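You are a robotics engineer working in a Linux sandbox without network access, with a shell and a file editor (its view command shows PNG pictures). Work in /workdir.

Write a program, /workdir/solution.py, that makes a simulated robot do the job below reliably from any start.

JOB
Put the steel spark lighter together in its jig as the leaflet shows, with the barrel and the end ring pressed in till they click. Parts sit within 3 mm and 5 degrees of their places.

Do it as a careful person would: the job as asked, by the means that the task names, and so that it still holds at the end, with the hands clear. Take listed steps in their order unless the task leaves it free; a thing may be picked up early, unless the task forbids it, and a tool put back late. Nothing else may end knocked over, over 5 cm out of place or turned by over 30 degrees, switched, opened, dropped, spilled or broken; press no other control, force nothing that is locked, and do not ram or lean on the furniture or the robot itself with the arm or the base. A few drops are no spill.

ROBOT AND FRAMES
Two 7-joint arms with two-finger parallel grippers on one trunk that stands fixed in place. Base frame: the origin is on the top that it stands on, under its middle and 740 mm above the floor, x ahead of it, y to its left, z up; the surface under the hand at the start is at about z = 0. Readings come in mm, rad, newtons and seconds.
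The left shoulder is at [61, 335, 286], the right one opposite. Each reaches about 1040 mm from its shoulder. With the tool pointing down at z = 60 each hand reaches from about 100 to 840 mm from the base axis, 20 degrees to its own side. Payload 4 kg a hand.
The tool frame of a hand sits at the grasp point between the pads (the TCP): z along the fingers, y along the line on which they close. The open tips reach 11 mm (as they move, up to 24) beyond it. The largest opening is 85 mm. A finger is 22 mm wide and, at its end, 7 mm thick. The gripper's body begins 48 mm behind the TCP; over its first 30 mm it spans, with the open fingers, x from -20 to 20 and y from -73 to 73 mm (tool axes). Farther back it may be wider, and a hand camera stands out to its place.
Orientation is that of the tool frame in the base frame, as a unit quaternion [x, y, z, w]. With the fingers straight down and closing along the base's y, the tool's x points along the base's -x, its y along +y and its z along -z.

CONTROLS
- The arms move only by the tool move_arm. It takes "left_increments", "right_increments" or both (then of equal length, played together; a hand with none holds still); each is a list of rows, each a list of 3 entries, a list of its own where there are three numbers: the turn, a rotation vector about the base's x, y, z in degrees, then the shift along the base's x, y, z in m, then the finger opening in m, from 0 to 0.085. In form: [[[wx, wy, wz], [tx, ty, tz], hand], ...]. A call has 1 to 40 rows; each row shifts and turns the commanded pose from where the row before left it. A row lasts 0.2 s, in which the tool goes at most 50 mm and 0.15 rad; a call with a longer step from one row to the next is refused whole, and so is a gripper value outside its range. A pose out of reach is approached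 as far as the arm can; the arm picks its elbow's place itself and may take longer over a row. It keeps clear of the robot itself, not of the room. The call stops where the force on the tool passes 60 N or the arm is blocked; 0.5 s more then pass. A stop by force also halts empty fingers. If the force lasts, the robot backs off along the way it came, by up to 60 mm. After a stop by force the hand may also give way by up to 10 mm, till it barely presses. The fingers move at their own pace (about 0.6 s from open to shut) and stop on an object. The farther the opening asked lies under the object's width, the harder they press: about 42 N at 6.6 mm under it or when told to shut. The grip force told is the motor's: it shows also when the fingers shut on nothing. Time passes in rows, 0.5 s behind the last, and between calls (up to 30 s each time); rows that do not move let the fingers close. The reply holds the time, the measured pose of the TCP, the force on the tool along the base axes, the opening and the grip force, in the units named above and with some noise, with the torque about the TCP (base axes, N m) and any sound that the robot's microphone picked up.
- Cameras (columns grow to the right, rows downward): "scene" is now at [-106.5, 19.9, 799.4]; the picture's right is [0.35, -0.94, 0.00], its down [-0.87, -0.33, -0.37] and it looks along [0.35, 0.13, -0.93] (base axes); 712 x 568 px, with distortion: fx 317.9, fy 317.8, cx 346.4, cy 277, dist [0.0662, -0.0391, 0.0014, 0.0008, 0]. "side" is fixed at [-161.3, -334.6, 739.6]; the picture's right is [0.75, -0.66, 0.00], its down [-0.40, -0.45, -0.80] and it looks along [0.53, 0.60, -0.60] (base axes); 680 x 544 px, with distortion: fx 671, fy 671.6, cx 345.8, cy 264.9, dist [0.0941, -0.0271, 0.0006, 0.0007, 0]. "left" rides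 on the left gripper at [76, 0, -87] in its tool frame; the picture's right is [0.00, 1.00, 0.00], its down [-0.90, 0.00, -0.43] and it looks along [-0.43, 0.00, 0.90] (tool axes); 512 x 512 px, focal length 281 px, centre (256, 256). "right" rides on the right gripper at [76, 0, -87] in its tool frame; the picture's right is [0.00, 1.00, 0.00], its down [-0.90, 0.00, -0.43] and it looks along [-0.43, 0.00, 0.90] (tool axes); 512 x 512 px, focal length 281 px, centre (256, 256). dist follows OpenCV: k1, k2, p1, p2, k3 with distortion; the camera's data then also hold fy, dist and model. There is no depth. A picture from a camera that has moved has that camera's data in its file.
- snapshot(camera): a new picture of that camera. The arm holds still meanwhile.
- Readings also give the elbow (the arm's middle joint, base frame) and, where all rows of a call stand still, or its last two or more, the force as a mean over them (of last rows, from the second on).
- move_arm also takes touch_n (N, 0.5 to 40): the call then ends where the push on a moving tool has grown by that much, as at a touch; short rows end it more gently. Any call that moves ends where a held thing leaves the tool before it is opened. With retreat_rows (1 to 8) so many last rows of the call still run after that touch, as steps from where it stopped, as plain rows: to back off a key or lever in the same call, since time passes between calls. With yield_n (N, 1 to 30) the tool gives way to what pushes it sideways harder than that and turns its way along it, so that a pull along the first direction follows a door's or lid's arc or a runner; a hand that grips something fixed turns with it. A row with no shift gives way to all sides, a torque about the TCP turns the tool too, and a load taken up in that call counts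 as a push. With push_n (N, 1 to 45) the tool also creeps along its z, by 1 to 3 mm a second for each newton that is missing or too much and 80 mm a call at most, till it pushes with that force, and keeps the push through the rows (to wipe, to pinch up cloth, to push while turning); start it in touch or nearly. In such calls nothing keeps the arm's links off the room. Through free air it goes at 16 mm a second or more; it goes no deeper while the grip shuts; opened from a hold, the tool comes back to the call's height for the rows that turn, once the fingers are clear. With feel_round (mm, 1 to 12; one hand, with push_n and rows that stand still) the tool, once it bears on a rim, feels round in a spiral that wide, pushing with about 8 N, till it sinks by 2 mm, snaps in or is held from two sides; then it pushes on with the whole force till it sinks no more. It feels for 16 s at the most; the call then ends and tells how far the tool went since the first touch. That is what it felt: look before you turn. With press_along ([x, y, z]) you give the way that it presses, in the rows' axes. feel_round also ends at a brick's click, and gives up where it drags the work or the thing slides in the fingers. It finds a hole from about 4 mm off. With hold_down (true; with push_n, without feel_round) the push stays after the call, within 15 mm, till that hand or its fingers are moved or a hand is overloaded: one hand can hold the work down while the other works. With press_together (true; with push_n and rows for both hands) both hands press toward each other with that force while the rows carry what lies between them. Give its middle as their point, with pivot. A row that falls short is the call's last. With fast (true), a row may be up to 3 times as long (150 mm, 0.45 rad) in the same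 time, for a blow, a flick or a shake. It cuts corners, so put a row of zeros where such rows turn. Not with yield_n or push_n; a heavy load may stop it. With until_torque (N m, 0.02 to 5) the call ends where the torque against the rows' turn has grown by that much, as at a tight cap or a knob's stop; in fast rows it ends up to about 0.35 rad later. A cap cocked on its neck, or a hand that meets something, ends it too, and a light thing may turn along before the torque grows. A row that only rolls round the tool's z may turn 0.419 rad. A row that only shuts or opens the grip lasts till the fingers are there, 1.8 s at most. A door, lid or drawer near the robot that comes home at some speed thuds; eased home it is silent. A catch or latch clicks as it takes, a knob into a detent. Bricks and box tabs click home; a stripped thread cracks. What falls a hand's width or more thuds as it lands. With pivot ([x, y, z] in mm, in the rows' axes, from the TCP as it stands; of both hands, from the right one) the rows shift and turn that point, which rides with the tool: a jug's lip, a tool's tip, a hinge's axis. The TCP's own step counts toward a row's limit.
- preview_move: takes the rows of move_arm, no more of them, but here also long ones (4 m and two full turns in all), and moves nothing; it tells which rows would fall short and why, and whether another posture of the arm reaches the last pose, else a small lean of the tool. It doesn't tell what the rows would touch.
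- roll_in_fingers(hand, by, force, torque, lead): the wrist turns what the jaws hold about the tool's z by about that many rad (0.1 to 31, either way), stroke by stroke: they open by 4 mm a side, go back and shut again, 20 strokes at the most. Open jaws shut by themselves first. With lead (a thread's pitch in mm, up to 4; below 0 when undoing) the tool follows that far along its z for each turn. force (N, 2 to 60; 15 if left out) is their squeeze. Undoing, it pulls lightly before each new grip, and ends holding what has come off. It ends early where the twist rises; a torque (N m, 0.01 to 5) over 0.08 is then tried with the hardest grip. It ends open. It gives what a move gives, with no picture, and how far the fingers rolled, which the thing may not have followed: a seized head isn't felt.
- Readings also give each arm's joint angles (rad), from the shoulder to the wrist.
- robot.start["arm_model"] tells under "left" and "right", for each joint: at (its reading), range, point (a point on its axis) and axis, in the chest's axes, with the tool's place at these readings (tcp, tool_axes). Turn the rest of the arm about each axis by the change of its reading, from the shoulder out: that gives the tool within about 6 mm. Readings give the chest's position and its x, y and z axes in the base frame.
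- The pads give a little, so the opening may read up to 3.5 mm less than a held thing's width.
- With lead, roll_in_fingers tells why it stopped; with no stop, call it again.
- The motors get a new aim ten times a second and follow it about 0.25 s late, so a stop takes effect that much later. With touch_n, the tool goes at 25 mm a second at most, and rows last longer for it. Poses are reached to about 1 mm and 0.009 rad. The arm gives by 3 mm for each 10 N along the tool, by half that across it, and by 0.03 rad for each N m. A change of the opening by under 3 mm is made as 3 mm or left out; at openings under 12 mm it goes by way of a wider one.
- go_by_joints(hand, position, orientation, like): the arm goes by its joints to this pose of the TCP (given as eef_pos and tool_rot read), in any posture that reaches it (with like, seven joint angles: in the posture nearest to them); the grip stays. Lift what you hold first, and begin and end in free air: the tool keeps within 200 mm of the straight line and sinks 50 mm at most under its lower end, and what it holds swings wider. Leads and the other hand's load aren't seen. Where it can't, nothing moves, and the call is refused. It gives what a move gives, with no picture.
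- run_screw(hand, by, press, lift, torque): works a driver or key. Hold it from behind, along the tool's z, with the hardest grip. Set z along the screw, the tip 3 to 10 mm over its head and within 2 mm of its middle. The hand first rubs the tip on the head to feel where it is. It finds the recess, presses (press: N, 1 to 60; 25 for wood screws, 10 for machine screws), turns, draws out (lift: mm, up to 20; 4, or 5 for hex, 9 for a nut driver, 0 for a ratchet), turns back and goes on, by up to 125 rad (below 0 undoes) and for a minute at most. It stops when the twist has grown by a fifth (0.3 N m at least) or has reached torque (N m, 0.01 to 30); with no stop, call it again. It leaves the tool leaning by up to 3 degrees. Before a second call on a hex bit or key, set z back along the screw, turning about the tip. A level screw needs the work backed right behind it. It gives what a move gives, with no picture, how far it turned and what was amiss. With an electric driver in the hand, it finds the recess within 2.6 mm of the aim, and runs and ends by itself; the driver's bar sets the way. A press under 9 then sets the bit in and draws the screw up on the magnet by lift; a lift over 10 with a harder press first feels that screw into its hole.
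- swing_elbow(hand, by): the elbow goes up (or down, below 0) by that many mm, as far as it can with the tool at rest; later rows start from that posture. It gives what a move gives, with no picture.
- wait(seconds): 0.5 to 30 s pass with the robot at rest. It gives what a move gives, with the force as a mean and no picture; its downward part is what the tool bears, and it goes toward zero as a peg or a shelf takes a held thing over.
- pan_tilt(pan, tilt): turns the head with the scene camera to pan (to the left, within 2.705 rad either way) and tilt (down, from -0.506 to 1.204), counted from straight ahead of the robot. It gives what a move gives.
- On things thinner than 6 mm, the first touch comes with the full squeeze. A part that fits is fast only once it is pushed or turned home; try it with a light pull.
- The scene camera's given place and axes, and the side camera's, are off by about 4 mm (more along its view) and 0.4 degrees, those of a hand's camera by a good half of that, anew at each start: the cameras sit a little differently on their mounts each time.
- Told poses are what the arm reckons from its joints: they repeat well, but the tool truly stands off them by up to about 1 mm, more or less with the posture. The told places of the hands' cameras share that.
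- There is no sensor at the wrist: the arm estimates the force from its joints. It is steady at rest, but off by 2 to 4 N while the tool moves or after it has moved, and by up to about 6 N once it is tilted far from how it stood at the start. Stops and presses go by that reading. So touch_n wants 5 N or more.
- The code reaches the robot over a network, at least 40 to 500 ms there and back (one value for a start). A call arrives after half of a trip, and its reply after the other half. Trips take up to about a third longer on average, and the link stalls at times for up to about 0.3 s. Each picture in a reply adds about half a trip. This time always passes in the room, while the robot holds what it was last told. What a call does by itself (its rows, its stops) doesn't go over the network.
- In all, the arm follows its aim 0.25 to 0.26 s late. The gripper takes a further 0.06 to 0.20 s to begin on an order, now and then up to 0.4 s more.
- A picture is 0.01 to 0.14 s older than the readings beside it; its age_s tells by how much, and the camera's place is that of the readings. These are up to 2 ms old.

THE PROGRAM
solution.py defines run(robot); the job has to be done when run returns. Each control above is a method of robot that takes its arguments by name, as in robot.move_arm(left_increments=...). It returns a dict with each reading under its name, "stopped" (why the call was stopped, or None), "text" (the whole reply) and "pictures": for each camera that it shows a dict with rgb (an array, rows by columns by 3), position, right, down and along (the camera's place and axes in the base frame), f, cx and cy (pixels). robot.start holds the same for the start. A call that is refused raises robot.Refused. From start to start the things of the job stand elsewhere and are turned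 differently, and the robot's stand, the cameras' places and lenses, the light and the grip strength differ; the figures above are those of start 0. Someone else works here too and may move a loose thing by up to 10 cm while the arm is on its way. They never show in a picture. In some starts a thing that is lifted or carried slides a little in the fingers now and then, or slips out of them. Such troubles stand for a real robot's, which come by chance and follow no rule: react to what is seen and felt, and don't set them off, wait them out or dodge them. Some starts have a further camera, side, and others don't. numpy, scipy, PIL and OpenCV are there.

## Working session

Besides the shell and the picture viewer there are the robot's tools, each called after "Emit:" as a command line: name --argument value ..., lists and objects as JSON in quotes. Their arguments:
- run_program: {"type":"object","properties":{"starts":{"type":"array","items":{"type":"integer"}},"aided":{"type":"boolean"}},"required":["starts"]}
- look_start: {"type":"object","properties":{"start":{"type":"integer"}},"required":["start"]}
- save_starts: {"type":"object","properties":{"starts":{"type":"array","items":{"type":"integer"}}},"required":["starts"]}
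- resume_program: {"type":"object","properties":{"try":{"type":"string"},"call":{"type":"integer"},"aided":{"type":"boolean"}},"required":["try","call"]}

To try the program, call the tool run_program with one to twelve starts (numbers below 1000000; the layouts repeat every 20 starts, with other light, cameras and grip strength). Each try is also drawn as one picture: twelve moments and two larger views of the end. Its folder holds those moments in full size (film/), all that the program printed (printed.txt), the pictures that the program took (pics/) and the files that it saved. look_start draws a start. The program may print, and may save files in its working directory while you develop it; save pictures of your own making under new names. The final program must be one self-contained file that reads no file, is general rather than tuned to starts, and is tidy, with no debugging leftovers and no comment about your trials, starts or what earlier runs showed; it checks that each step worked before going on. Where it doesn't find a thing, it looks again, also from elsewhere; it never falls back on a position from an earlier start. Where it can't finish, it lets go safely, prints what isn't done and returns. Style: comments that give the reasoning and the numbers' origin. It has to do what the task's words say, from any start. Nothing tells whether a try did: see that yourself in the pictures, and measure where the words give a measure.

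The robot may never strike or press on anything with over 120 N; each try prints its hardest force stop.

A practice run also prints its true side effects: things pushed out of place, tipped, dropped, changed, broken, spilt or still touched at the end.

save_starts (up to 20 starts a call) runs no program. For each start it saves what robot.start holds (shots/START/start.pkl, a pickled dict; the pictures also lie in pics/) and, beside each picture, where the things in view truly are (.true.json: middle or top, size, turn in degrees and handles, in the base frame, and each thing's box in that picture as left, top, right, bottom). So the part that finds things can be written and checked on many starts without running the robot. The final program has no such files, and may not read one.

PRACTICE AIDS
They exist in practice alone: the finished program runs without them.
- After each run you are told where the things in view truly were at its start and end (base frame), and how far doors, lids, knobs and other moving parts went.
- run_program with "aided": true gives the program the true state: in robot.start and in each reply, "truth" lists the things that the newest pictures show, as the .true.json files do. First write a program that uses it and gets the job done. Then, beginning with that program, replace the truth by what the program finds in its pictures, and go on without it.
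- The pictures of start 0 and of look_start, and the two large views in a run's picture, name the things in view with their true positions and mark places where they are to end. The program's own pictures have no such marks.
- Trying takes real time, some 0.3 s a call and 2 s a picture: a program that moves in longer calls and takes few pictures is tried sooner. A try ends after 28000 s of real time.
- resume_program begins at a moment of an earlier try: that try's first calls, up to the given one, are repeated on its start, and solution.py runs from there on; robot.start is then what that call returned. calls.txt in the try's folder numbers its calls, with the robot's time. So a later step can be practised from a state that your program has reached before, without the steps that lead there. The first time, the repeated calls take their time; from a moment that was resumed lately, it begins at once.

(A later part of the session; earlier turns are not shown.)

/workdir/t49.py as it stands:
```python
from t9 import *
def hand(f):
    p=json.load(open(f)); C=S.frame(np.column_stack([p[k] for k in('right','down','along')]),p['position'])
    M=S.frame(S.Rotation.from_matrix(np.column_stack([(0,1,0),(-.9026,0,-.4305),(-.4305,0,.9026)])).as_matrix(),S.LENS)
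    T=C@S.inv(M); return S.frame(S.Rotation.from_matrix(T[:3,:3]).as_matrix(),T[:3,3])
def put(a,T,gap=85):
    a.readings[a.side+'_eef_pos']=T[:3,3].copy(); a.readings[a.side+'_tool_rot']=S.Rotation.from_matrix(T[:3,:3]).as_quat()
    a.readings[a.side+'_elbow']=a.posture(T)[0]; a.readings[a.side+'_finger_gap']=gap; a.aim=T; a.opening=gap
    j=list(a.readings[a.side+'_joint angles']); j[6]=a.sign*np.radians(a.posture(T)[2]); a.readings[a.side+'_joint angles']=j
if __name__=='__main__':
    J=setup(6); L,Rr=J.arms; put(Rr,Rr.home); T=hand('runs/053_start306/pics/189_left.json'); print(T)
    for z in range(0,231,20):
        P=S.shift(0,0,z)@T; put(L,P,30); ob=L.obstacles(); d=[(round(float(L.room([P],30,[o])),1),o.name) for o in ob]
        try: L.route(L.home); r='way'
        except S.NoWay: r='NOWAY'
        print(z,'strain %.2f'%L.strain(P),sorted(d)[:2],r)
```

Emit:
run_program --starts '[313,314]'

```text
start 313: the program ran to its end; ended at 724 s after 354 calls; force stops 0; side effects: none; picture: runs/064_start313/film.png
truly, at the start (base frame, mm): finger grip middle [274.0, 151.0, 23.0], turned 165.0 degrees; long electrode middle [367.0, 228.0, 54.0], turned -90.0 degrees; piezo crystal middle [200.0, -136.0, 20.0], turned -116.0 degrees; striker slug middle [455.0, 41.0, 7.0], turned 84.0 degrees; push plunger middle [396.0, -158.0, 37.0], turned -43.0 degrees; steel barrel middle [367.0, 168.0, 82.0], turned -90.0 degrees; end ring middle [434.0, 108.0, 12.0], turned 154.0 degrees; spark lighter leaflet middle [565.0, 70.0, 133.0], turned -90.0 degrees; upright jig middle [315.0, 70.0, 57.0], turned -90.0 degrees; spark lighter board middle [305.0, 70.0, 28.0], turned -90.0 degrees
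truly, at the end (base frame, mm): finger grip middle [315.0, 71.0, 109.0], turned -89.0 degrees; long electrode middle [315.0, 71.0, 72.0], turned -121.0 degrees; piezo crystal middle [315.0, 71.0, 124.0], turned -85.0 degrees; striker slug middle [314.0, 71.0, 140.0], turned -39.0 degrees; push plunger middle [315.0, 70.0, 173.0], turned 2.0 degrees; steel barrel middle [315.0, 71.0, 96.0], turned -133.0 degrees; end ring middle [315.0, 71.0, 165.0], turned -81.0 degrees
The lighter is put together, and the barrel and the ring have clicked.

start 314: the program ran to its end; ended at 663 s after 313 calls; force stops 0; side effects: none; picture: runs/064_start314/film.png
truly, at the start (base frame, mm): finger grip middle [239.0, -12.0, 23.0], turned 96.0 degrees; long electrode middle [368.0, 278.0, 54.0], turned -90.0 degrees; piezo crystal middle [202.0, 259.0, 20.0], turned 155.0 degrees; striker slug middle [295.0, -136.0, 18.0], turned -97.0 degrees; push plunger middle [379.0, 42.0, 37.0], turned 161.0 degrees; steel barrel middle [367.0, 218.0, 82.0], turned -90.0 degrees; end ring middle [228.0, 176.0, 17.0], turned 28.0 degrees; upright jig middle [315.0, 120.0, 57.0], turned -90.0 degrees; spark lighter leaflet middle [546.0, 143.0, 133.0], turned -91.0 degrees; spark lighter board middle [305.0, 120.0, 28.0], turned -90.0 degrees
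truly, at the end (base frame, mm): finger grip middle [315.0, 120.0, 109.0], turned 91.0 degrees; long electrode middle [315.0, 120.0, 72.0], turned -135.0 degrees; piezo crystal middle [315.0, 121.0, 124.0], turned 125.0 degrees; striker slug middle [315.0, 120.0, 140.0], turned -93.0 degrees; push plunger middle [316.0, 121.0, 173.0], turned 146.0 degrees; steel barrel middle [315.0, 120.0, 96.0], turned -136.0 degrees; end ring middle [315.0, 120.0, 165.0], turned 14.0 degrees
The lighter is put together, and the barrel and the ring have clicked.
```

Emit:
run_program --starts '[315,316]'

```text
start 315: the program ran to its end; ended at 738 s after 325 calls; force stops 0; side effects: none; picture: runs/065_start315/film.png
truly, at the start (base frame, mm): finger grip middle [338.0, 223.0, 23.0], turned -130.0 degrees; long electrode middle [418.0, 278.0, 54.0], turned -90.0 degrees; piezo crystal middle [248.0, 76.0, 20.0], turned -178.0 degrees; striker slug middle [455.0, 19.0, 18.0], turned -136.0 degrees; push plunger middle [327.0, 45.0, 37.0], turned -99.0 degrees; steel barrel middle [417.0, 218.0, 82.0], turned -90.0 degrees; end ring middle [227.0, -89.0, 12.0], turned 23.0 degrees; upright jig middle [365.0, 120.0, 57.0], turned -90.0 degrees; spark lighter leaflet middle [595.0, 134.0, 133.0], turned -90.0 degrees; spark lighter board middle [355.0, 120.0, 28.0], turned -90.0 degrees
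truly, at the end (base frame, mm): finger grip middle [366.0, 119.0, 109.0], turned -91.0 degrees; long electrode middle [366.0, 120.0, 72.0], turned -103.0 degrees; piezo crystal middle [365.0, 119.0, 124.0], turned -177.0 degrees; striker slug middle [365.0, 120.0, 140.0], turned 131.0 degrees; push plunger middle [366.0, 120.0, 173.0], turned -130.0 degrees; steel barrel middle [366.0, 119.0, 96.0], turned -90.0 degrees; end ring middle [366.0, 119.0, 165.0], turned 77.0 degrees
The lighter is put together, and the barrel and the ring have clicked.

start 316: the program ran to its end; ended at 738 s after 339 calls; force stops 0; side effects: none; picture: runs/065_start316/film.png
truly, at the start (base frame, mm): finger grip middle [253.0, 220.0, 23.0], turned 12.0 degrees; long electrode middle [417.0, 228.0, 54.0], turned -90.0 degrees; piezo crystal middle [334.0, 227.0, 20.0], turned 52.0 degrees; striker slug middle [457.0, 64.0, 18.0], turned -84.0 degrees; push plunger middle [437.0, 8.0, 37.0], turned -18.0 degrees; steel barrel middle [417.0, 168.0, 82.0], turned -90.0 degrees; end ring middle [220.0, -153.0, 6.0], turned -42.0 degrees; upright jig middle [365.0, 70.0, 57.0], turned -90.0 degrees; spark lighter board middle [355.0, 70.0, 28.0], turned -90.0 degrees; spark lighter leaflet middle [602.0, 90.0, 133.0], turned -93.0 degrees
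truly, at the end (base frame, mm): finger grip middle [366.0, 70.0, 109.0], turned -89.0 degrees; long electrode middle [366.0, 70.0, 72.0], turned -108.0 degrees; piezo crystal middle [365.0, 70.0, 124.0], turned 42.0 degrees; striker slug middle [366.0, 70.0, 140.0], turned 30.0 degrees; push plunger middle [366.0, 69.0, 173.0], turned 11.0 degrees; steel barrel middle [366.0, 70.0, 96.0], turned -74.0 degrees; end ring middle [366.0, 70.0, 165.0], turned -103.0 degrees
Setback with the grip: the grip is no longer where it was.
The lighter is put together, and the barrel and the ring have clicked.
```

Emit:
run_program --starts '[317,318]'

```text
start 317: the program ran to its end; ended at 686 s after 344 calls; force stops 0; side effects: none; picture: runs/066_start317/film.png
truly, at the start (base frame, mm): finger grip middle [462.0, 99.0, 23.0], turned 15.0 degrees; long electrode middle [418.0, 228.0, 54.0], turned -90.0 degrees; piezo crystal middle [293.0, 71.0, 20.0], turned 85.0 degrees; striker slug middle [324.0, -45.0, 18.0], turned 157.0 degrees; push plunger middle [448.0, -82.0, 37.0], turned 136.0 degrees; steel barrel middle [417.0, 168.0, 82.0], turned -90.0 degrees; end ring middle [279.0, 2.0, 17.0], turned 156.0 degrees; upright jig middle [365.0, 70.0, 57.0], turned -90.0 degrees; spark lighter leaflet middle [613.0, 71.0, 133.0], turned -90.0 degrees; spark lighter board middle [355.0, 70.0, 28.0], turned -90.0 degrees
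truly, at the end (base frame, mm): finger grip middle [366.0, 71.0, 109.0], turned -90.0 degrees; long electrode middle [366.0, 71.0, 72.0], turned -118.0 degrees; piezo crystal middle [365.0, 70.0, 124.0], turned 117.0 degrees; striker slug middle [365.0, 70.0, 140.0], turned 105.0 degrees; push plunger middle [366.0, 71.0, 173.0], turned 121.0 degrees; steel barrel middle [366.0, 71.0, 96.0], turned -77.0 degrees; end ring middle [366.0, 71.0, 165.0], turned 136.0 degrees
Setback with the slug: the slug is no longer where it was.
The lighter is put together, and the barrel and the ring have clicked.

start 318: the program ran to its end; ended at 761 s after 334 calls; force stops 0; side effects: none; picture: runs/066_start318/film.png
truly, at the start (base frame, mm): finger grip middle [411.0, 218.0, 23.0], turned 19.0 degrees; long electrode middle [368.0, 128.0, 54.0], turned -90.0 degrees; piezo crystal middle [248.0, -213.0, 20.0], turned -21.0 degrees; striker slug middle [446.0, -181.0, 7.0], turned -43.0 degrees; push plunger middle [385.0, -257.0, 37.0], turned -152.0 degrees; steel barrel middle [367.0, 68.0, 82.0], turned -90.0 degrees; end ring middle [266.0, 77.0, 17.0], turned -20.0 degrees; spark lighter leaflet middle [565.0, -30.0, 133.0], turned -90.0 degrees; upright jig middle [315.0, -30.0, 57.0], turned -90.0 degrees; spark lighter board middle [305.0, -30.0, 28.0], turned -90.0 degrees
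truly, at the end (base frame, mm): finger grip middle [316.0, -30.0, 109.0], turned 90.0 degrees; long electrode middle [316.0, -30.0, 72.0], turned -96.0 degrees; piezo crystal middle [315.0, -29.0, 124.0], turned -9.0 degrees; striker slug middle [316.0, -29.0, 140.0], turned 86.0 degrees; push plunger middle [315.0, -30.0, 173.0], turned -120.0 degrees; steel barrel middle [316.0, -30.0, 96.0], turned -59.0 degrees; end ring middle [316.0, -30.0, 165.0], turned -18.0 degrees
The lighter is put together, and the barrel and the ring have clicked.
```

Emit:
run_program --starts '[319,320]'

```text
start 319: the program ran to its end; ended at 747 s after 334 calls; force stops 0; side effects: none; picture: runs/067_start319/film.png
truly, at the start (base frame, mm): finger grip middle [276.0, 55.0, 23.0], turned 106.0 degrees; long electrode middle [418.0, 178.0, 54.0], turned -90.0 degrees; piezo crystal middle [310.0, -255.0, 20.0], turned -139.0 degrees; striker slug middle [341.0, -123.0, 18.0], turned 99.0 degrees; push plunger middle [374.0, -75.0, 37.0], turned -84.0 degrees; steel barrel middle [417.0, 118.0, 82.0], turned -90.0 degrees; end ring middle [219.0, 211.0, 6.0], turned -124.0 degrees; spark lighter leaflet middle [610.0, 89.0, 133.0], turned -92.0 degrees; upright jig middle [365.0, 20.0, 57.0], turned -90.0 degrees; spark lighter board middle [355.0, 20.0, 28.0], turned -90.0 degrees
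truly, at the end (base frame, mm): finger grip middle [365.0, 20.0, 109.0], turned 90.0 degrees; long electrode middle [365.0, 20.0, 72.0], turned -112.0 degrees; piezo crystal middle [364.0, 20.0, 124.0], turned -136.0 degrees; striker slug middle [365.0, 20.0, 140.0], turned 98.0 degrees; push plunger middle [365.0, 20.0, 173.0], turned -40.0 degrees; steel barrel middle [365.0, 20.0, 96.0], turned -76.0 degrees; end ring middle [365.0, 20.0, 165.0], turned -65.0 degrees
The lighter is put together, and the barrel and the ring have clicked.

start 320: the program ran to its end; ended at 676 s after 320 calls; force stops 0; side effects: none; picture: runs/067_start320/film.png
truly, at the start (base frame, mm): finger grip middle [256.0, 320.0, 23.0], turned 69.0 degrees; long electrode middle [368.0, 278.0, 54.0], turned -90.0 degrees; piezo crystal middle [212.0, 205.0, 20.0], turned -92.0 degrees; striker slug middle [419.0, 83.0, 18.0], turned 100.0 degrees; push plunger middle [439.0, -81.0, 26.0], turned 89.0 degrees; steel barrel middle [367.0, 218.0, 82.0], turned -90.0 degrees; end ring middle [265.0, 197.0, 17.0], turned -124.0 degrees; upright jig middle [315.0, 120.0, 57.0], turned -90.0 degrees; spark lighter leaflet middle [565.0, 120.0, 133.0], turned -90.0 degrees; spark lighter board middle [305.0, 120.0, 28.0], turned -90.0 degrees
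truly, at the end (base frame, mm): finger grip middle [315.0, 121.0, 109.0], turned 90.0 degrees; long electrode middle [315.0, 121.0, 72.0], turned -121.0 degrees; piezo crystal middle [315.0, 121.0, 124.0], turned -107.0 degrees; striker slug middle [315.0, 122.0, 140.0], turned 129.0 degrees; push plunger middle [315.0, 121.0, 173.0], turned 104.0 degrees; steel barrel middle [315.0, 121.0, 96.0], turned -134.0 degrees; end ring middle [315.0, 121.0, 165.0], turned -138.0 degrees
The lighter is put together, and the barrel and the ring have clicked.
```

Emit:
run_program --starts '[401,403]'

```text
start 401: the program ran to its end; ended at 737 s after 328 calls; force stops 0; side effects: none; picture: runs/068_start401/film.png
truly, at the start (base frame, mm): finger grip middle [208.0, 187.0, 12.0], turned 90.0 degrees; long electrode middle [418.0, 178.0, 54.0], turned -90.0 degrees; piezo crystal middle [486.0, 68.0, 9.0], turned -84.0 degrees; striker slug middle [374.0, -244.0, 18.0], turned 158.0 degrees; push plunger middle [380.0, -54.0, 37.0], turned 80.0 degrees; steel barrel middle [417.0, 118.0, 82.0], turned -90.0 degrees; end ring middle [290.0, -167.0, 17.0], turned 58.0 degrees; spark lighter leaflet middle [617.0, 28.0, 133.0], turned -89.0 degrees; upright jig middle [365.0, 20.0, 57.0], turned -90.0 degrees; spark lighter board middle [355.0, 20.0, 28.0], turned -90.0 degrees
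truly, at the end (base frame, mm): finger grip middle [365.0, 20.0, 109.0], turned -90.0 degrees; long electrode middle [366.0, 20.0, 72.0], turned -141.0 degrees; piezo crystal middle [365.0, 20.0, 124.0], turned 177.0 degrees; striker slug middle [365.0, 20.0, 140.0], turned 148.0 degrees; push plunger middle [366.0, 19.0, 173.0], turned 126.0 degrees; steel barrel middle [365.0, 20.0, 96.0], turned -82.0 degrees; end ring middle [365.0, 20.0, 165.0], turned 60.0 degrees
The lighter is put together, and the barrel and the ring have clicked.

start 403: the program ran to its end; ended at 968 s after 402 calls; force stops 0; side effects: none; picture: runs/068_start403/film.png
truly, at the start (base frame, mm): finger grip middle [494.0, 193.0, 12.0], turned -90.0 degrees; long electrode middle [418.0, 178.0, 54.0], turned -90.0 degrees; piezo crystal middle [290.0, 9.0, 20.0], turned -53.0 degrees; striker slug middle [343.0, -188.0, 18.0], turned 151.0 degrees; push plunger middle [439.0, -173.0, 37.0], turned -172.0 degrees; steel barrel middle [417.0, 118.0, 82.0], turned -90.0 degrees; end ring middle [367.0, 118.0, 17.0], turned 92.0 degrees; upright jig middle [365.0, 20.0, 57.0], turned -90.0 degrees; spark lighter leaflet middle [603.0, 50.0, 133.0], turned -90.0 degrees; spark lighter board middle [355.0, 20.0, 28.0], turned -90.0 degrees
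truly, at the end (base frame, mm): finger grip middle [365.0, 21.0, 109.0], turned 90.0 degrees; long electrode middle [366.0, 20.0, 72.0], turned -130.0 degrees; piezo crystal middle [365.0, 21.0, 124.0], turned -43.0 degrees; striker slug middle [365.0, 21.0, 140.0], turned 64.0 degrees; push plunger middle [366.0, 20.0, 173.0], turned -140.0 degrees; steel barrel middle [365.0, 21.0, 96.0], turned -114.0 degrees; end ring middle [365.0, 21.0, 165.0], turned 120.0 degrees
Setback with the barrel: the barrel slipped out of the fingers.
Setback with the barrel: the barrel slipped out of the fingers.
Setback with the slug: the slug is no longer where it was.
The lighter is put together, and the barrel and the ring have clicked.
```

View /workdir/runs/068_start403/film.png

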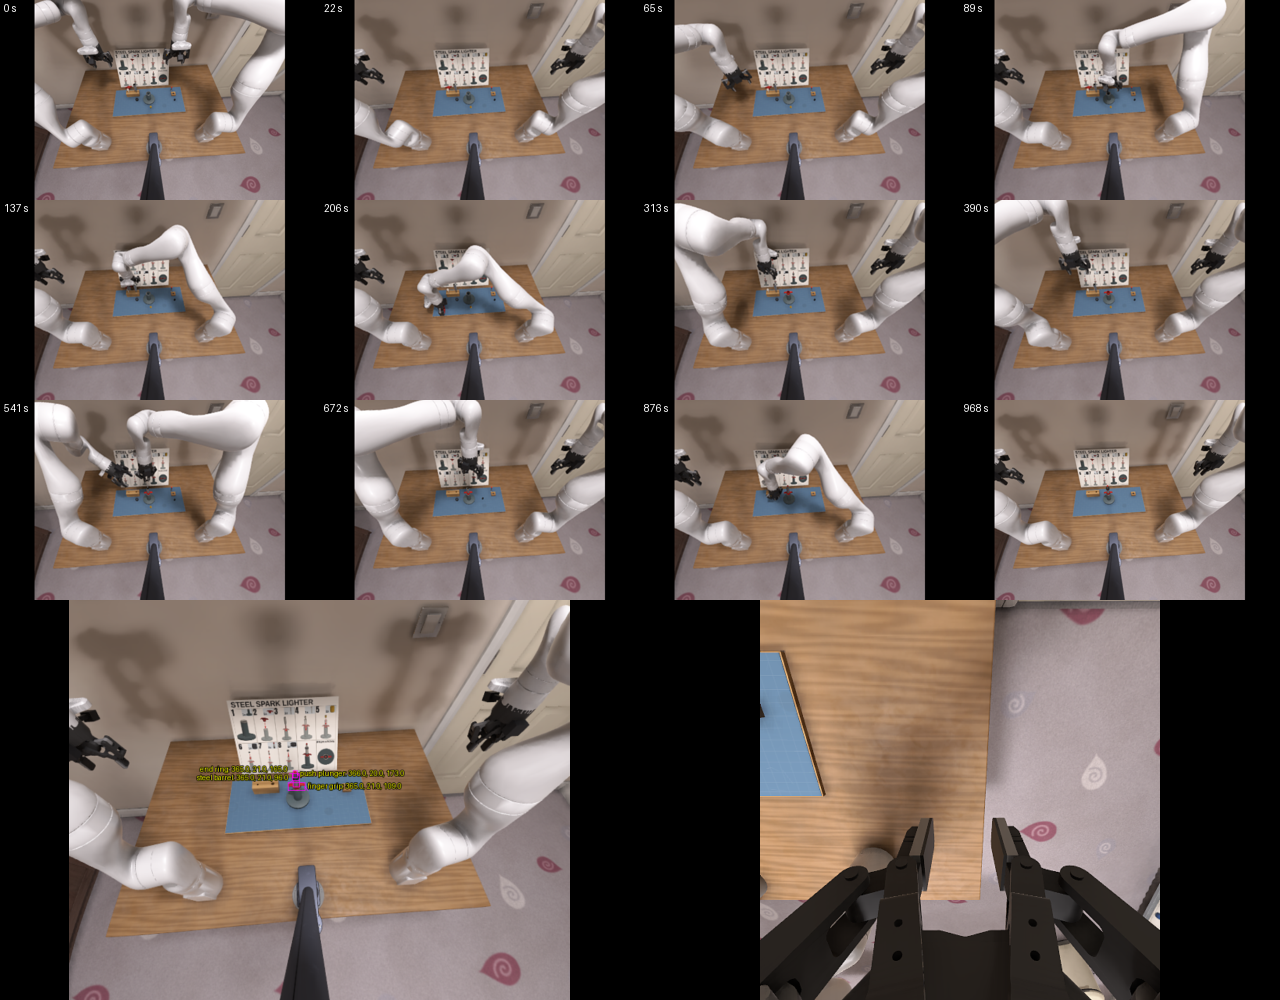

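```bash
cd /workdir && sed -n 1,60p solution.py; grep -n -i -E "open\(|pickle|truth|start [0-9]|trial|debug|TODO|earlier run" solution.py; python3 -m pyflakes solution.py 2>&1 | head; grep -c . k3.log; grep -c " ok " k3.log; grep -E "FAIL|CRASH|ROLL" k3.log
```

```text
"""Put the steel spark lighter together in its jig, in the order of the leaflet:
grip, barrel (pressed till it clicks), electrode, crystal, slug, plunger, and
end ring (pressed till it clicks).

Things are found by their colour and measured by fitting their shapes to the
edges in the hand cameras' pictures. One hand takes a part and lowers it into its
place while the other watches from the side. Each step is checked by sight, touch
and sound; one that hasn't worked is tried again from a fresh look round.
"""

import collections
import contextlib
import functools
import itertools

import cv2
import numpy as np
from scipy.spatial.transform import Rotation

X, Y, Z = np.eye(3)


# --------------------------------------------------------------------------
# Frames (4 x 4 matrices, mm) and solids
# --------------------------------------------------------------------------

def unit(v):
    return v / np.maximum(np.linalg.norm(v, axis=-1, keepdims=True), 1e-9)


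def angle(a, b):
    """Degrees between two directions."""
    return float(np.degrees(np.arccos(np.clip(unit(a) @ unit(b), -1, 1))))


def frame(rotation=None, origin=(0, 0, 0)):
    T = np.eye(4)
    if rotation is not None:
        T[:3, :3] = rotation
    T[:3, 3] = origin
    return T


def shift(*offset):
    return frame(None, np.ravel(offset))


def turn(axis, degrees):
    return frame(Rotation.from_rotvec(unit(axis) * np.radians(degrees)).as_matrix())


def swing(a, b):
    """The shortest turn that takes direction a to direction b."""
    axis = np.cross(a, b)
    return turn(axis if np.linalg.norm(axis) > 1e-9 else X, angle(a, b))


def about(point, T):
    return shift(point) @ T @ shift(-np.asarray(point))

python3.13: No module named pyflakes
100
99
205 FAIL t383 c173 slip crystal@[439.  61.   7.]/90; !crystal: no grasp reaches the crystal. x7
```

Emit:
run_program --starts '[406,407]'

```text
start 406: the program ran to its end; ended at 720 s after 336 calls; force stops 0; side effects: none; picture: runs/069_start406/film.png
truly, at the start (base frame, mm): finger grip middle [144.0, 125.0, 23.0], turned -83.0 degrees; long electrode middle [318.0, 78.0, 54.0], turned -90.0 degrees; piezo crystal middle [143.0, -203.0, 20.0], turned 161.0 degrees; striker slug middle [322.0, -355.0, 18.0], turned -177.0 degrees; push plunger middle [262.0, -375.0, 26.0], turned -146.0 degrees; steel barrel middle [317.0, 18.0, 82.0], turned -90.0 degrees; end ring middle [163.0, -92.0, 17.0], turned -14.0 degrees; spark lighter leaflet middle [517.0, -150.0, 133.0], turned -90.0 degrees; upright jig middle [265.0, -80.0, 57.0], turned -90.0 degrees; spark lighter board middle [255.0, -80.0, 28.0], turned -90.0 degrees
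truly, at the end (base frame, mm): finger grip middle [265.0, -81.0, 109.0], turned -89.0 degrees; long electrode middle [265.0, -80.0, 72.0], turned -123.0 degrees; piezo crystal middle [266.0, -81.0, 124.0], turned 87.0 degrees; striker slug middle [265.0, -80.0, 140.0], turned -159.0 degrees; push plunger middle [265.0, -81.0, 173.0], turned -87.0 degrees; steel barrel middle [265.0, -81.0, 96.0], turned -59.0 degrees; end ring middle [265.0, -81.0, 165.0], turned 1.0 degrees
The lighter is put together, and the barrel and the ring have clicked.

start 407: the program ran to its end; ended at 694 s after 345 calls; force stops 0; side effects: none; picture: runs/069_start407/film.png
truly, at the start (base frame, mm): finger grip middle [251.0, 335.0, 23.0], turned -35.0 degrees; long electrode middle [317.0, 278.0, 54.0], turned -90.0 degrees; piezo crystal middle [161.0, 47.0, 20.0], turned -103.0 degrees; striker slug middle [357.0, 9.0, 18.0], turned -102.0 degrees; push plunger middle [402.0, 116.0, 15.0], turned 85.0 degrees; steel barrel middle [317.0, 218.0, 82.0], turned -90.0 degrees; end ring middle [339.0, 158.0, 17.0], turned 9.0 degrees; spark lighter leaflet middle [516.0, 82.0, 133.0], turned -89.0 degrees; upright jig middle [265.0, 120.0, 57.0], turned -90.0 degrees; spark lighter board middle [255.0, 120.0, 28.0], turned -90.0 degrees
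truly, at the end (base frame, mm): finger grip middle [265.0, 121.0, 109.0], turned -91.0 degrees; long electrode middle [265.0, 120.0, 72.0], turned -20.0 degrees; piezo crystal middle [265.0, 120.0, 124.0], turned -76.0 degrees; striker slug middle [266.0, 121.0, 140.0], turned -92.0 degrees; push plunger middle [265.0, 121.0, 173.0], turned -161.0 degrees; steel barrel middle [265.0, 121.0, 96.0], turned -31.0 degrees; end ring middle [265.0, 121.0, 165.0], turned -7.0 degrees
The lighter is put together, and the barrel and the ring have clicked.
```

Emit:
run_program --starts '[402,404]'

```text
start 402: the program ran to its end; ended at 672 s after 328 calls; force stops 0; side effects: none; picture: runs/070_start402/film.png
truly, at the start (base frame, mm): finger grip middle [218.0, 72.0, 23.0], turned -31.0 degrees; long electrode middle [367.0, 278.0, 54.0], turned -90.0 degrees; piezo crystal middle [243.0, -33.0, 20.0], turned 150.0 degrees; striker slug middle [436.0, 93.0, 7.0], turned -175.0 degrees; push plunger middle [421.0, 137.0, 37.0], turned -18.0 degrees; steel barrel middle [367.0, 218.0, 82.0], turned -90.0 degrees; end ring middle [199.0, -38.0, 17.0], turned -175.0 degrees; spark lighter leaflet middle [569.0, 106.0, 133.0], turned -91.0 degrees; upright jig middle [315.0, 120.0, 57.0], turned -90.0 degrees; spark lighter board middle [305.0, 120.0, 28.0], turned -90.0 degrees
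truly, at the end (base frame, mm): finger grip middle [315.0, 120.0, 109.0], turned -92.0 degrees; long electrode middle [316.0, 120.0, 72.0], turned -127.0 degrees; piezo crystal middle [315.0, 119.0, 124.0], turned 126.0 degrees; striker slug middle [315.0, 119.0, 140.0], turned 78.0 degrees; push plunger middle [315.0, 120.0, 173.0], turned -49.0 degrees; steel barrel middle [315.0, 120.0, 96.0], turned -136.0 degrees; end ring middle [315.0, 120.0, 165.0], turned -163.0 degrees
The lighter is put together, and the barrel and the ring have clicked.

start 404: the program ran to its end; ended at 809 s after 384 calls; force stops 0; side effects: none; picture: runs/070_start404/film.png
truly, at the start (base frame, mm): finger grip middle [376.0, 187.0, 23.0], turned -43.0 degrees; long electrode middle [368.0, 128.0, 54.0], turned -90.0 degrees; piezo crystal middle [229.0, 20.0, 20.0], turned -58.0 degrees; striker slug middle [441.0, -114.0, 7.0], turned 52.0 degrees; push plunger middle [381.0, -274.0, 37.0], turned 60.0 degrees; steel barrel middle [367.0, 68.0, 82.0], turned -90.0 degrees; end ring middle [259.0, -288.0, 17.0], turned -146.0 degrees; spark lighter leaflet middle [567.0, -15.0, 133.0], turned -90.0 degrees; upright jig middle [315.0, -30.0, 57.0], turned -90.0 degrees; spark lighter board middle [305.0, -30.0, 28.0], turned -90.0 degrees
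truly, at the end (base frame, mm): finger grip middle [315.0, -31.0, 109.0], turned 91.0 degrees; long electrode middle [315.0, -31.0, 72.0], turned -121.0 degrees; piezo crystal middle [315.0, -30.0, 124.0], turned -71.0 degrees; striker slug middle [315.0, -31.0, 140.0], turned 163.0 degrees; push plunger middle [315.0, -31.0, 173.0], turned 106.0 degrees; steel barrel middle [315.0, -31.0, 96.0], turned -58.0 degrees; end ring middle [315.0, -31.0, 165.0], turned -131.0 degrees
Setback with the grip: the grip is no longer where it was.
The lighter is put together, and the barrel and the ring have clicked.
```

Emit:
run_program --starts '[405,408]'

```text
start 405: the program ran to its end; ended at 647 s after 334 calls; force stops 0; side effects: none; picture: runs/071_start405/film.png
truly, at the start (base frame, mm): finger grip middle [239.0, 2.0, 23.0], turned -89.0 degrees; long electrode middle [368.0, 178.0, 54.0], turned -90.0 degrees; piezo crystal middle [212.0, -56.0, 20.0], turned -30.0 degrees; striker slug middle [436.0, -208.0, 7.0], turned 137.0 degrees; push plunger middle [302.0, -152.0, 37.0], turned 121.0 degrees; steel barrel middle [367.0, 118.0, 82.0], turned -90.0 degrees; end ring middle [212.0, 64.0, 17.0], turned -114.0 degrees; spark lighter leaflet middle [544.0, 38.0, 133.0], turned -90.0 degrees; upright jig middle [315.0, 20.0, 57.0], turned -90.0 degrees; spark lighter board middle [305.0, 20.0, 28.0], turned -90.0 degrees
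truly, at the end (base frame, mm): finger grip middle [315.0, 20.0, 109.0], turned -90.0 degrees; long electrode middle [315.0, 20.0, 72.0], turned -123.0 degrees; piezo crystal middle [315.0, 21.0, 124.0], turned -13.0 degrees; striker slug middle [315.0, 21.0, 140.0], turned -100.0 degrees; push plunger middle [316.0, 20.0, 173.0], turned 165.0 degrees; steel barrel middle [315.0, 20.0, 96.0], turned -75.0 degrees; end ring middle [315.0, 20.0, 165.0], turned -132.0 degrees
Setback with the grip: the grip is no longer where it was.
The lighter is put together, and the barrel and the ring have clicked.

start 408: the program ran to its end; ended at 718 s after 320 calls; force stops 0; side effects: none; picture: runs/071_start408/film.png
truly, at the start (base frame, mm): finger grip middle [222.0, 243.0, 12.0], turned 136.0 degrees; long electrode middle [418.0, 278.0, 54.0], turned -90.0 degrees; piezo crystal middle [377.0, 207.0, 20.0], turned 7.0 degrees; striker slug middle [344.0, -79.0, 18.0], turned -7.0 degrees; push plunger middle [416.0, -118.0, 37.0], turned -46.0 degrees; steel barrel middle [417.0, 218.0, 82.0], turned -90.0 degrees; end ring middle [312.0, -31.0, 17.0], turned -107.0 degrees; spark lighter leaflet middle [603.0, 57.0, 133.0], turned -93.0 degrees; upright jig middle [365.0, 120.0, 57.0], turned -90.0 degrees; spark lighter board middle [355.0, 120.0, 28.0], turned -90.0 degrees
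truly, at the end (base frame, mm): finger grip middle [366.0, 120.0, 109.0], turned 90.0 degrees; long electrode middle [366.0, 119.0, 72.0], turned -108.0 degrees; piezo crystal middle [366.0, 119.0, 124.0], turned 36.0 degrees; striker slug middle [365.0, 120.0, 140.0], turned -4.0 degrees; push plunger middle [366.0, 119.0, 173.0], turned -17.0 degrees; steel barrel middle [366.0, 120.0, 96.0], turned -91.0 degrees; end ring middle [366.0, 120.0, 165.0], turned -110.0 degrees
The lighter is put together, and the barrel and the ring have clicked.
```

```bash
cd /workdir && cmp solution.py <(cat src/*.py) && cmp solution.py dev/sol_v062.py && echo same; ls runs | tail -3; pgrep -fa kin.py
```

```text
same
070_start404
071_start405
071_start408
```

Emit:
run_program --starts '[409,411]'

```text
start 409: the program ran to its end; ended at 727 s after 330 calls; force stops 0; side effects: none; picture: runs/072_start409/film.png
truly, at the start (base frame, mm): finger grip middle [243.0, 58.0, 23.0], turned -127.0 degrees; long electrode middle [418.0, 128.0, 54.0], turned -90.0 degrees; piezo crystal middle [467.0, 53.0, 20.0], turned 121.0 degrees; striker slug middle [438.0, -101.0, 18.0], turned 96.0 degrees; push plunger middle [455.0, -167.0, 37.0], turned 94.0 degrees; steel barrel middle [417.0, 68.0, 82.0], turned -90.0 degrees; end ring middle [255.0, -130.0, 17.0], turned 176.0 degrees; spark lighter leaflet middle [599.0, -34.0, 133.0], turned -87.0 degrees; upright jig middle [365.0, -30.0, 57.0], turned -90.0 degrees; spark lighter board middle [355.0, -30.0, 28.0], turned -90.0 degrees
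truly, at the end (base frame, mm): finger grip middle [366.0, -31.0, 109.0], turned -90.0 degrees; long electrode middle [366.0, -30.0, 72.0], turned -71.0 degrees; piezo crystal middle [366.0, -30.0, 124.0], turned 11.0 degrees; striker slug middle [366.0, -31.0, 140.0], turned 86.0 degrees; push plunger middle [366.0, -31.0, 173.0], turned 79.0 degrees; steel barrel middle [366.0, -31.0, 96.0], turned -75.0 degrees; end ring middle [366.0, -31.0, 165.0], turned -168.0 degrees
The lighter is put together, and the barrel and the ring have clicked.

start 411: the program ran to its end; ended at 778 s after 339 calls; force stops 0; side effects: none; picture: runs/072_start411/film.png
truly, at the start (base frame, mm): finger grip middle [244.0, -176.0, 23.0], turned -120.0 degrees; long electrode middle [418.0, 178.0, 54.0], turned -90.0 degrees; piezo crystal middle [329.0, 137.0, 20.0], turned -168.0 degrees; striker slug middle [431.0, -78.0, 18.0], turned 137.0 degrees; push plunger middle [384.0, -159.0, 37.0], turned 140.0 degrees; steel barrel middle [417.0, 118.0, 82.0], turned -90.0 degrees; end ring middle [264.0, -16.0, 17.0], turned 32.0 degrees; upright jig middle [365.0, 20.0, 57.0], turned -90.0 degrees; spark lighter board middle [355.0, 20.0, 28.0], turned -90.0 degrees; spark lighter leaflet middle [609.0, -14.0, 133.0], turned -90.0 degrees
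truly, at the end (base frame, mm): finger grip middle [365.0, 20.0, 109.0], turned -91.0 degrees; long electrode middle [365.0, 20.0, 72.0], turned -114.0 degrees; piezo crystal middle [365.0, 20.0, 124.0], turned -180.0 degrees; striker slug middle [365.0, 20.0, 140.0], turned -180.0 degrees; push plunger middle [366.0, 20.0, 173.0], turned -176.0 degrees; steel barrel middle [365.0, 20.0, 96.0], turned -76.0 degrees; end ring middle [365.0, 20.0, 165.0], turned 33.0 degrees
Setback with the slug: the slug is no longer where it was.
The lighter is put together, and the barrel and the ring have clicked.
```

```bash
cd /workdir && cmp solution.py dev/sol_v062.py && python3 -m py_compile solution.py && echo intact; for d in $(ls runs | awk -F_ '$1>=63'); do grep -h -E "Setback|Not done|While" runs/$d/printed.txt | sed "s/^/$d: /"; done; ls runs | awk -F_ '$1>=63' | wc -l
```

```text
intact
065_start316: Setback with the grip: the grip is no longer where it was.
066_start317: Setback with the slug: the slug is no longer where it was.
068_start403: Setback with the barrel: the barrel slipped out of the fingers.
068_start403: Setback with the barrel: the barrel slipped out of the fingers.
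068_start403: Setback with the slug: the slug is no longer where it was.
070_start404: Setback with the grip: the grip is no longer where it was.
071_start405: Setback with the grip: the grip is no longer where it was.
072_start411: Setback with the slug: the slug is no longer where it was.
20
```

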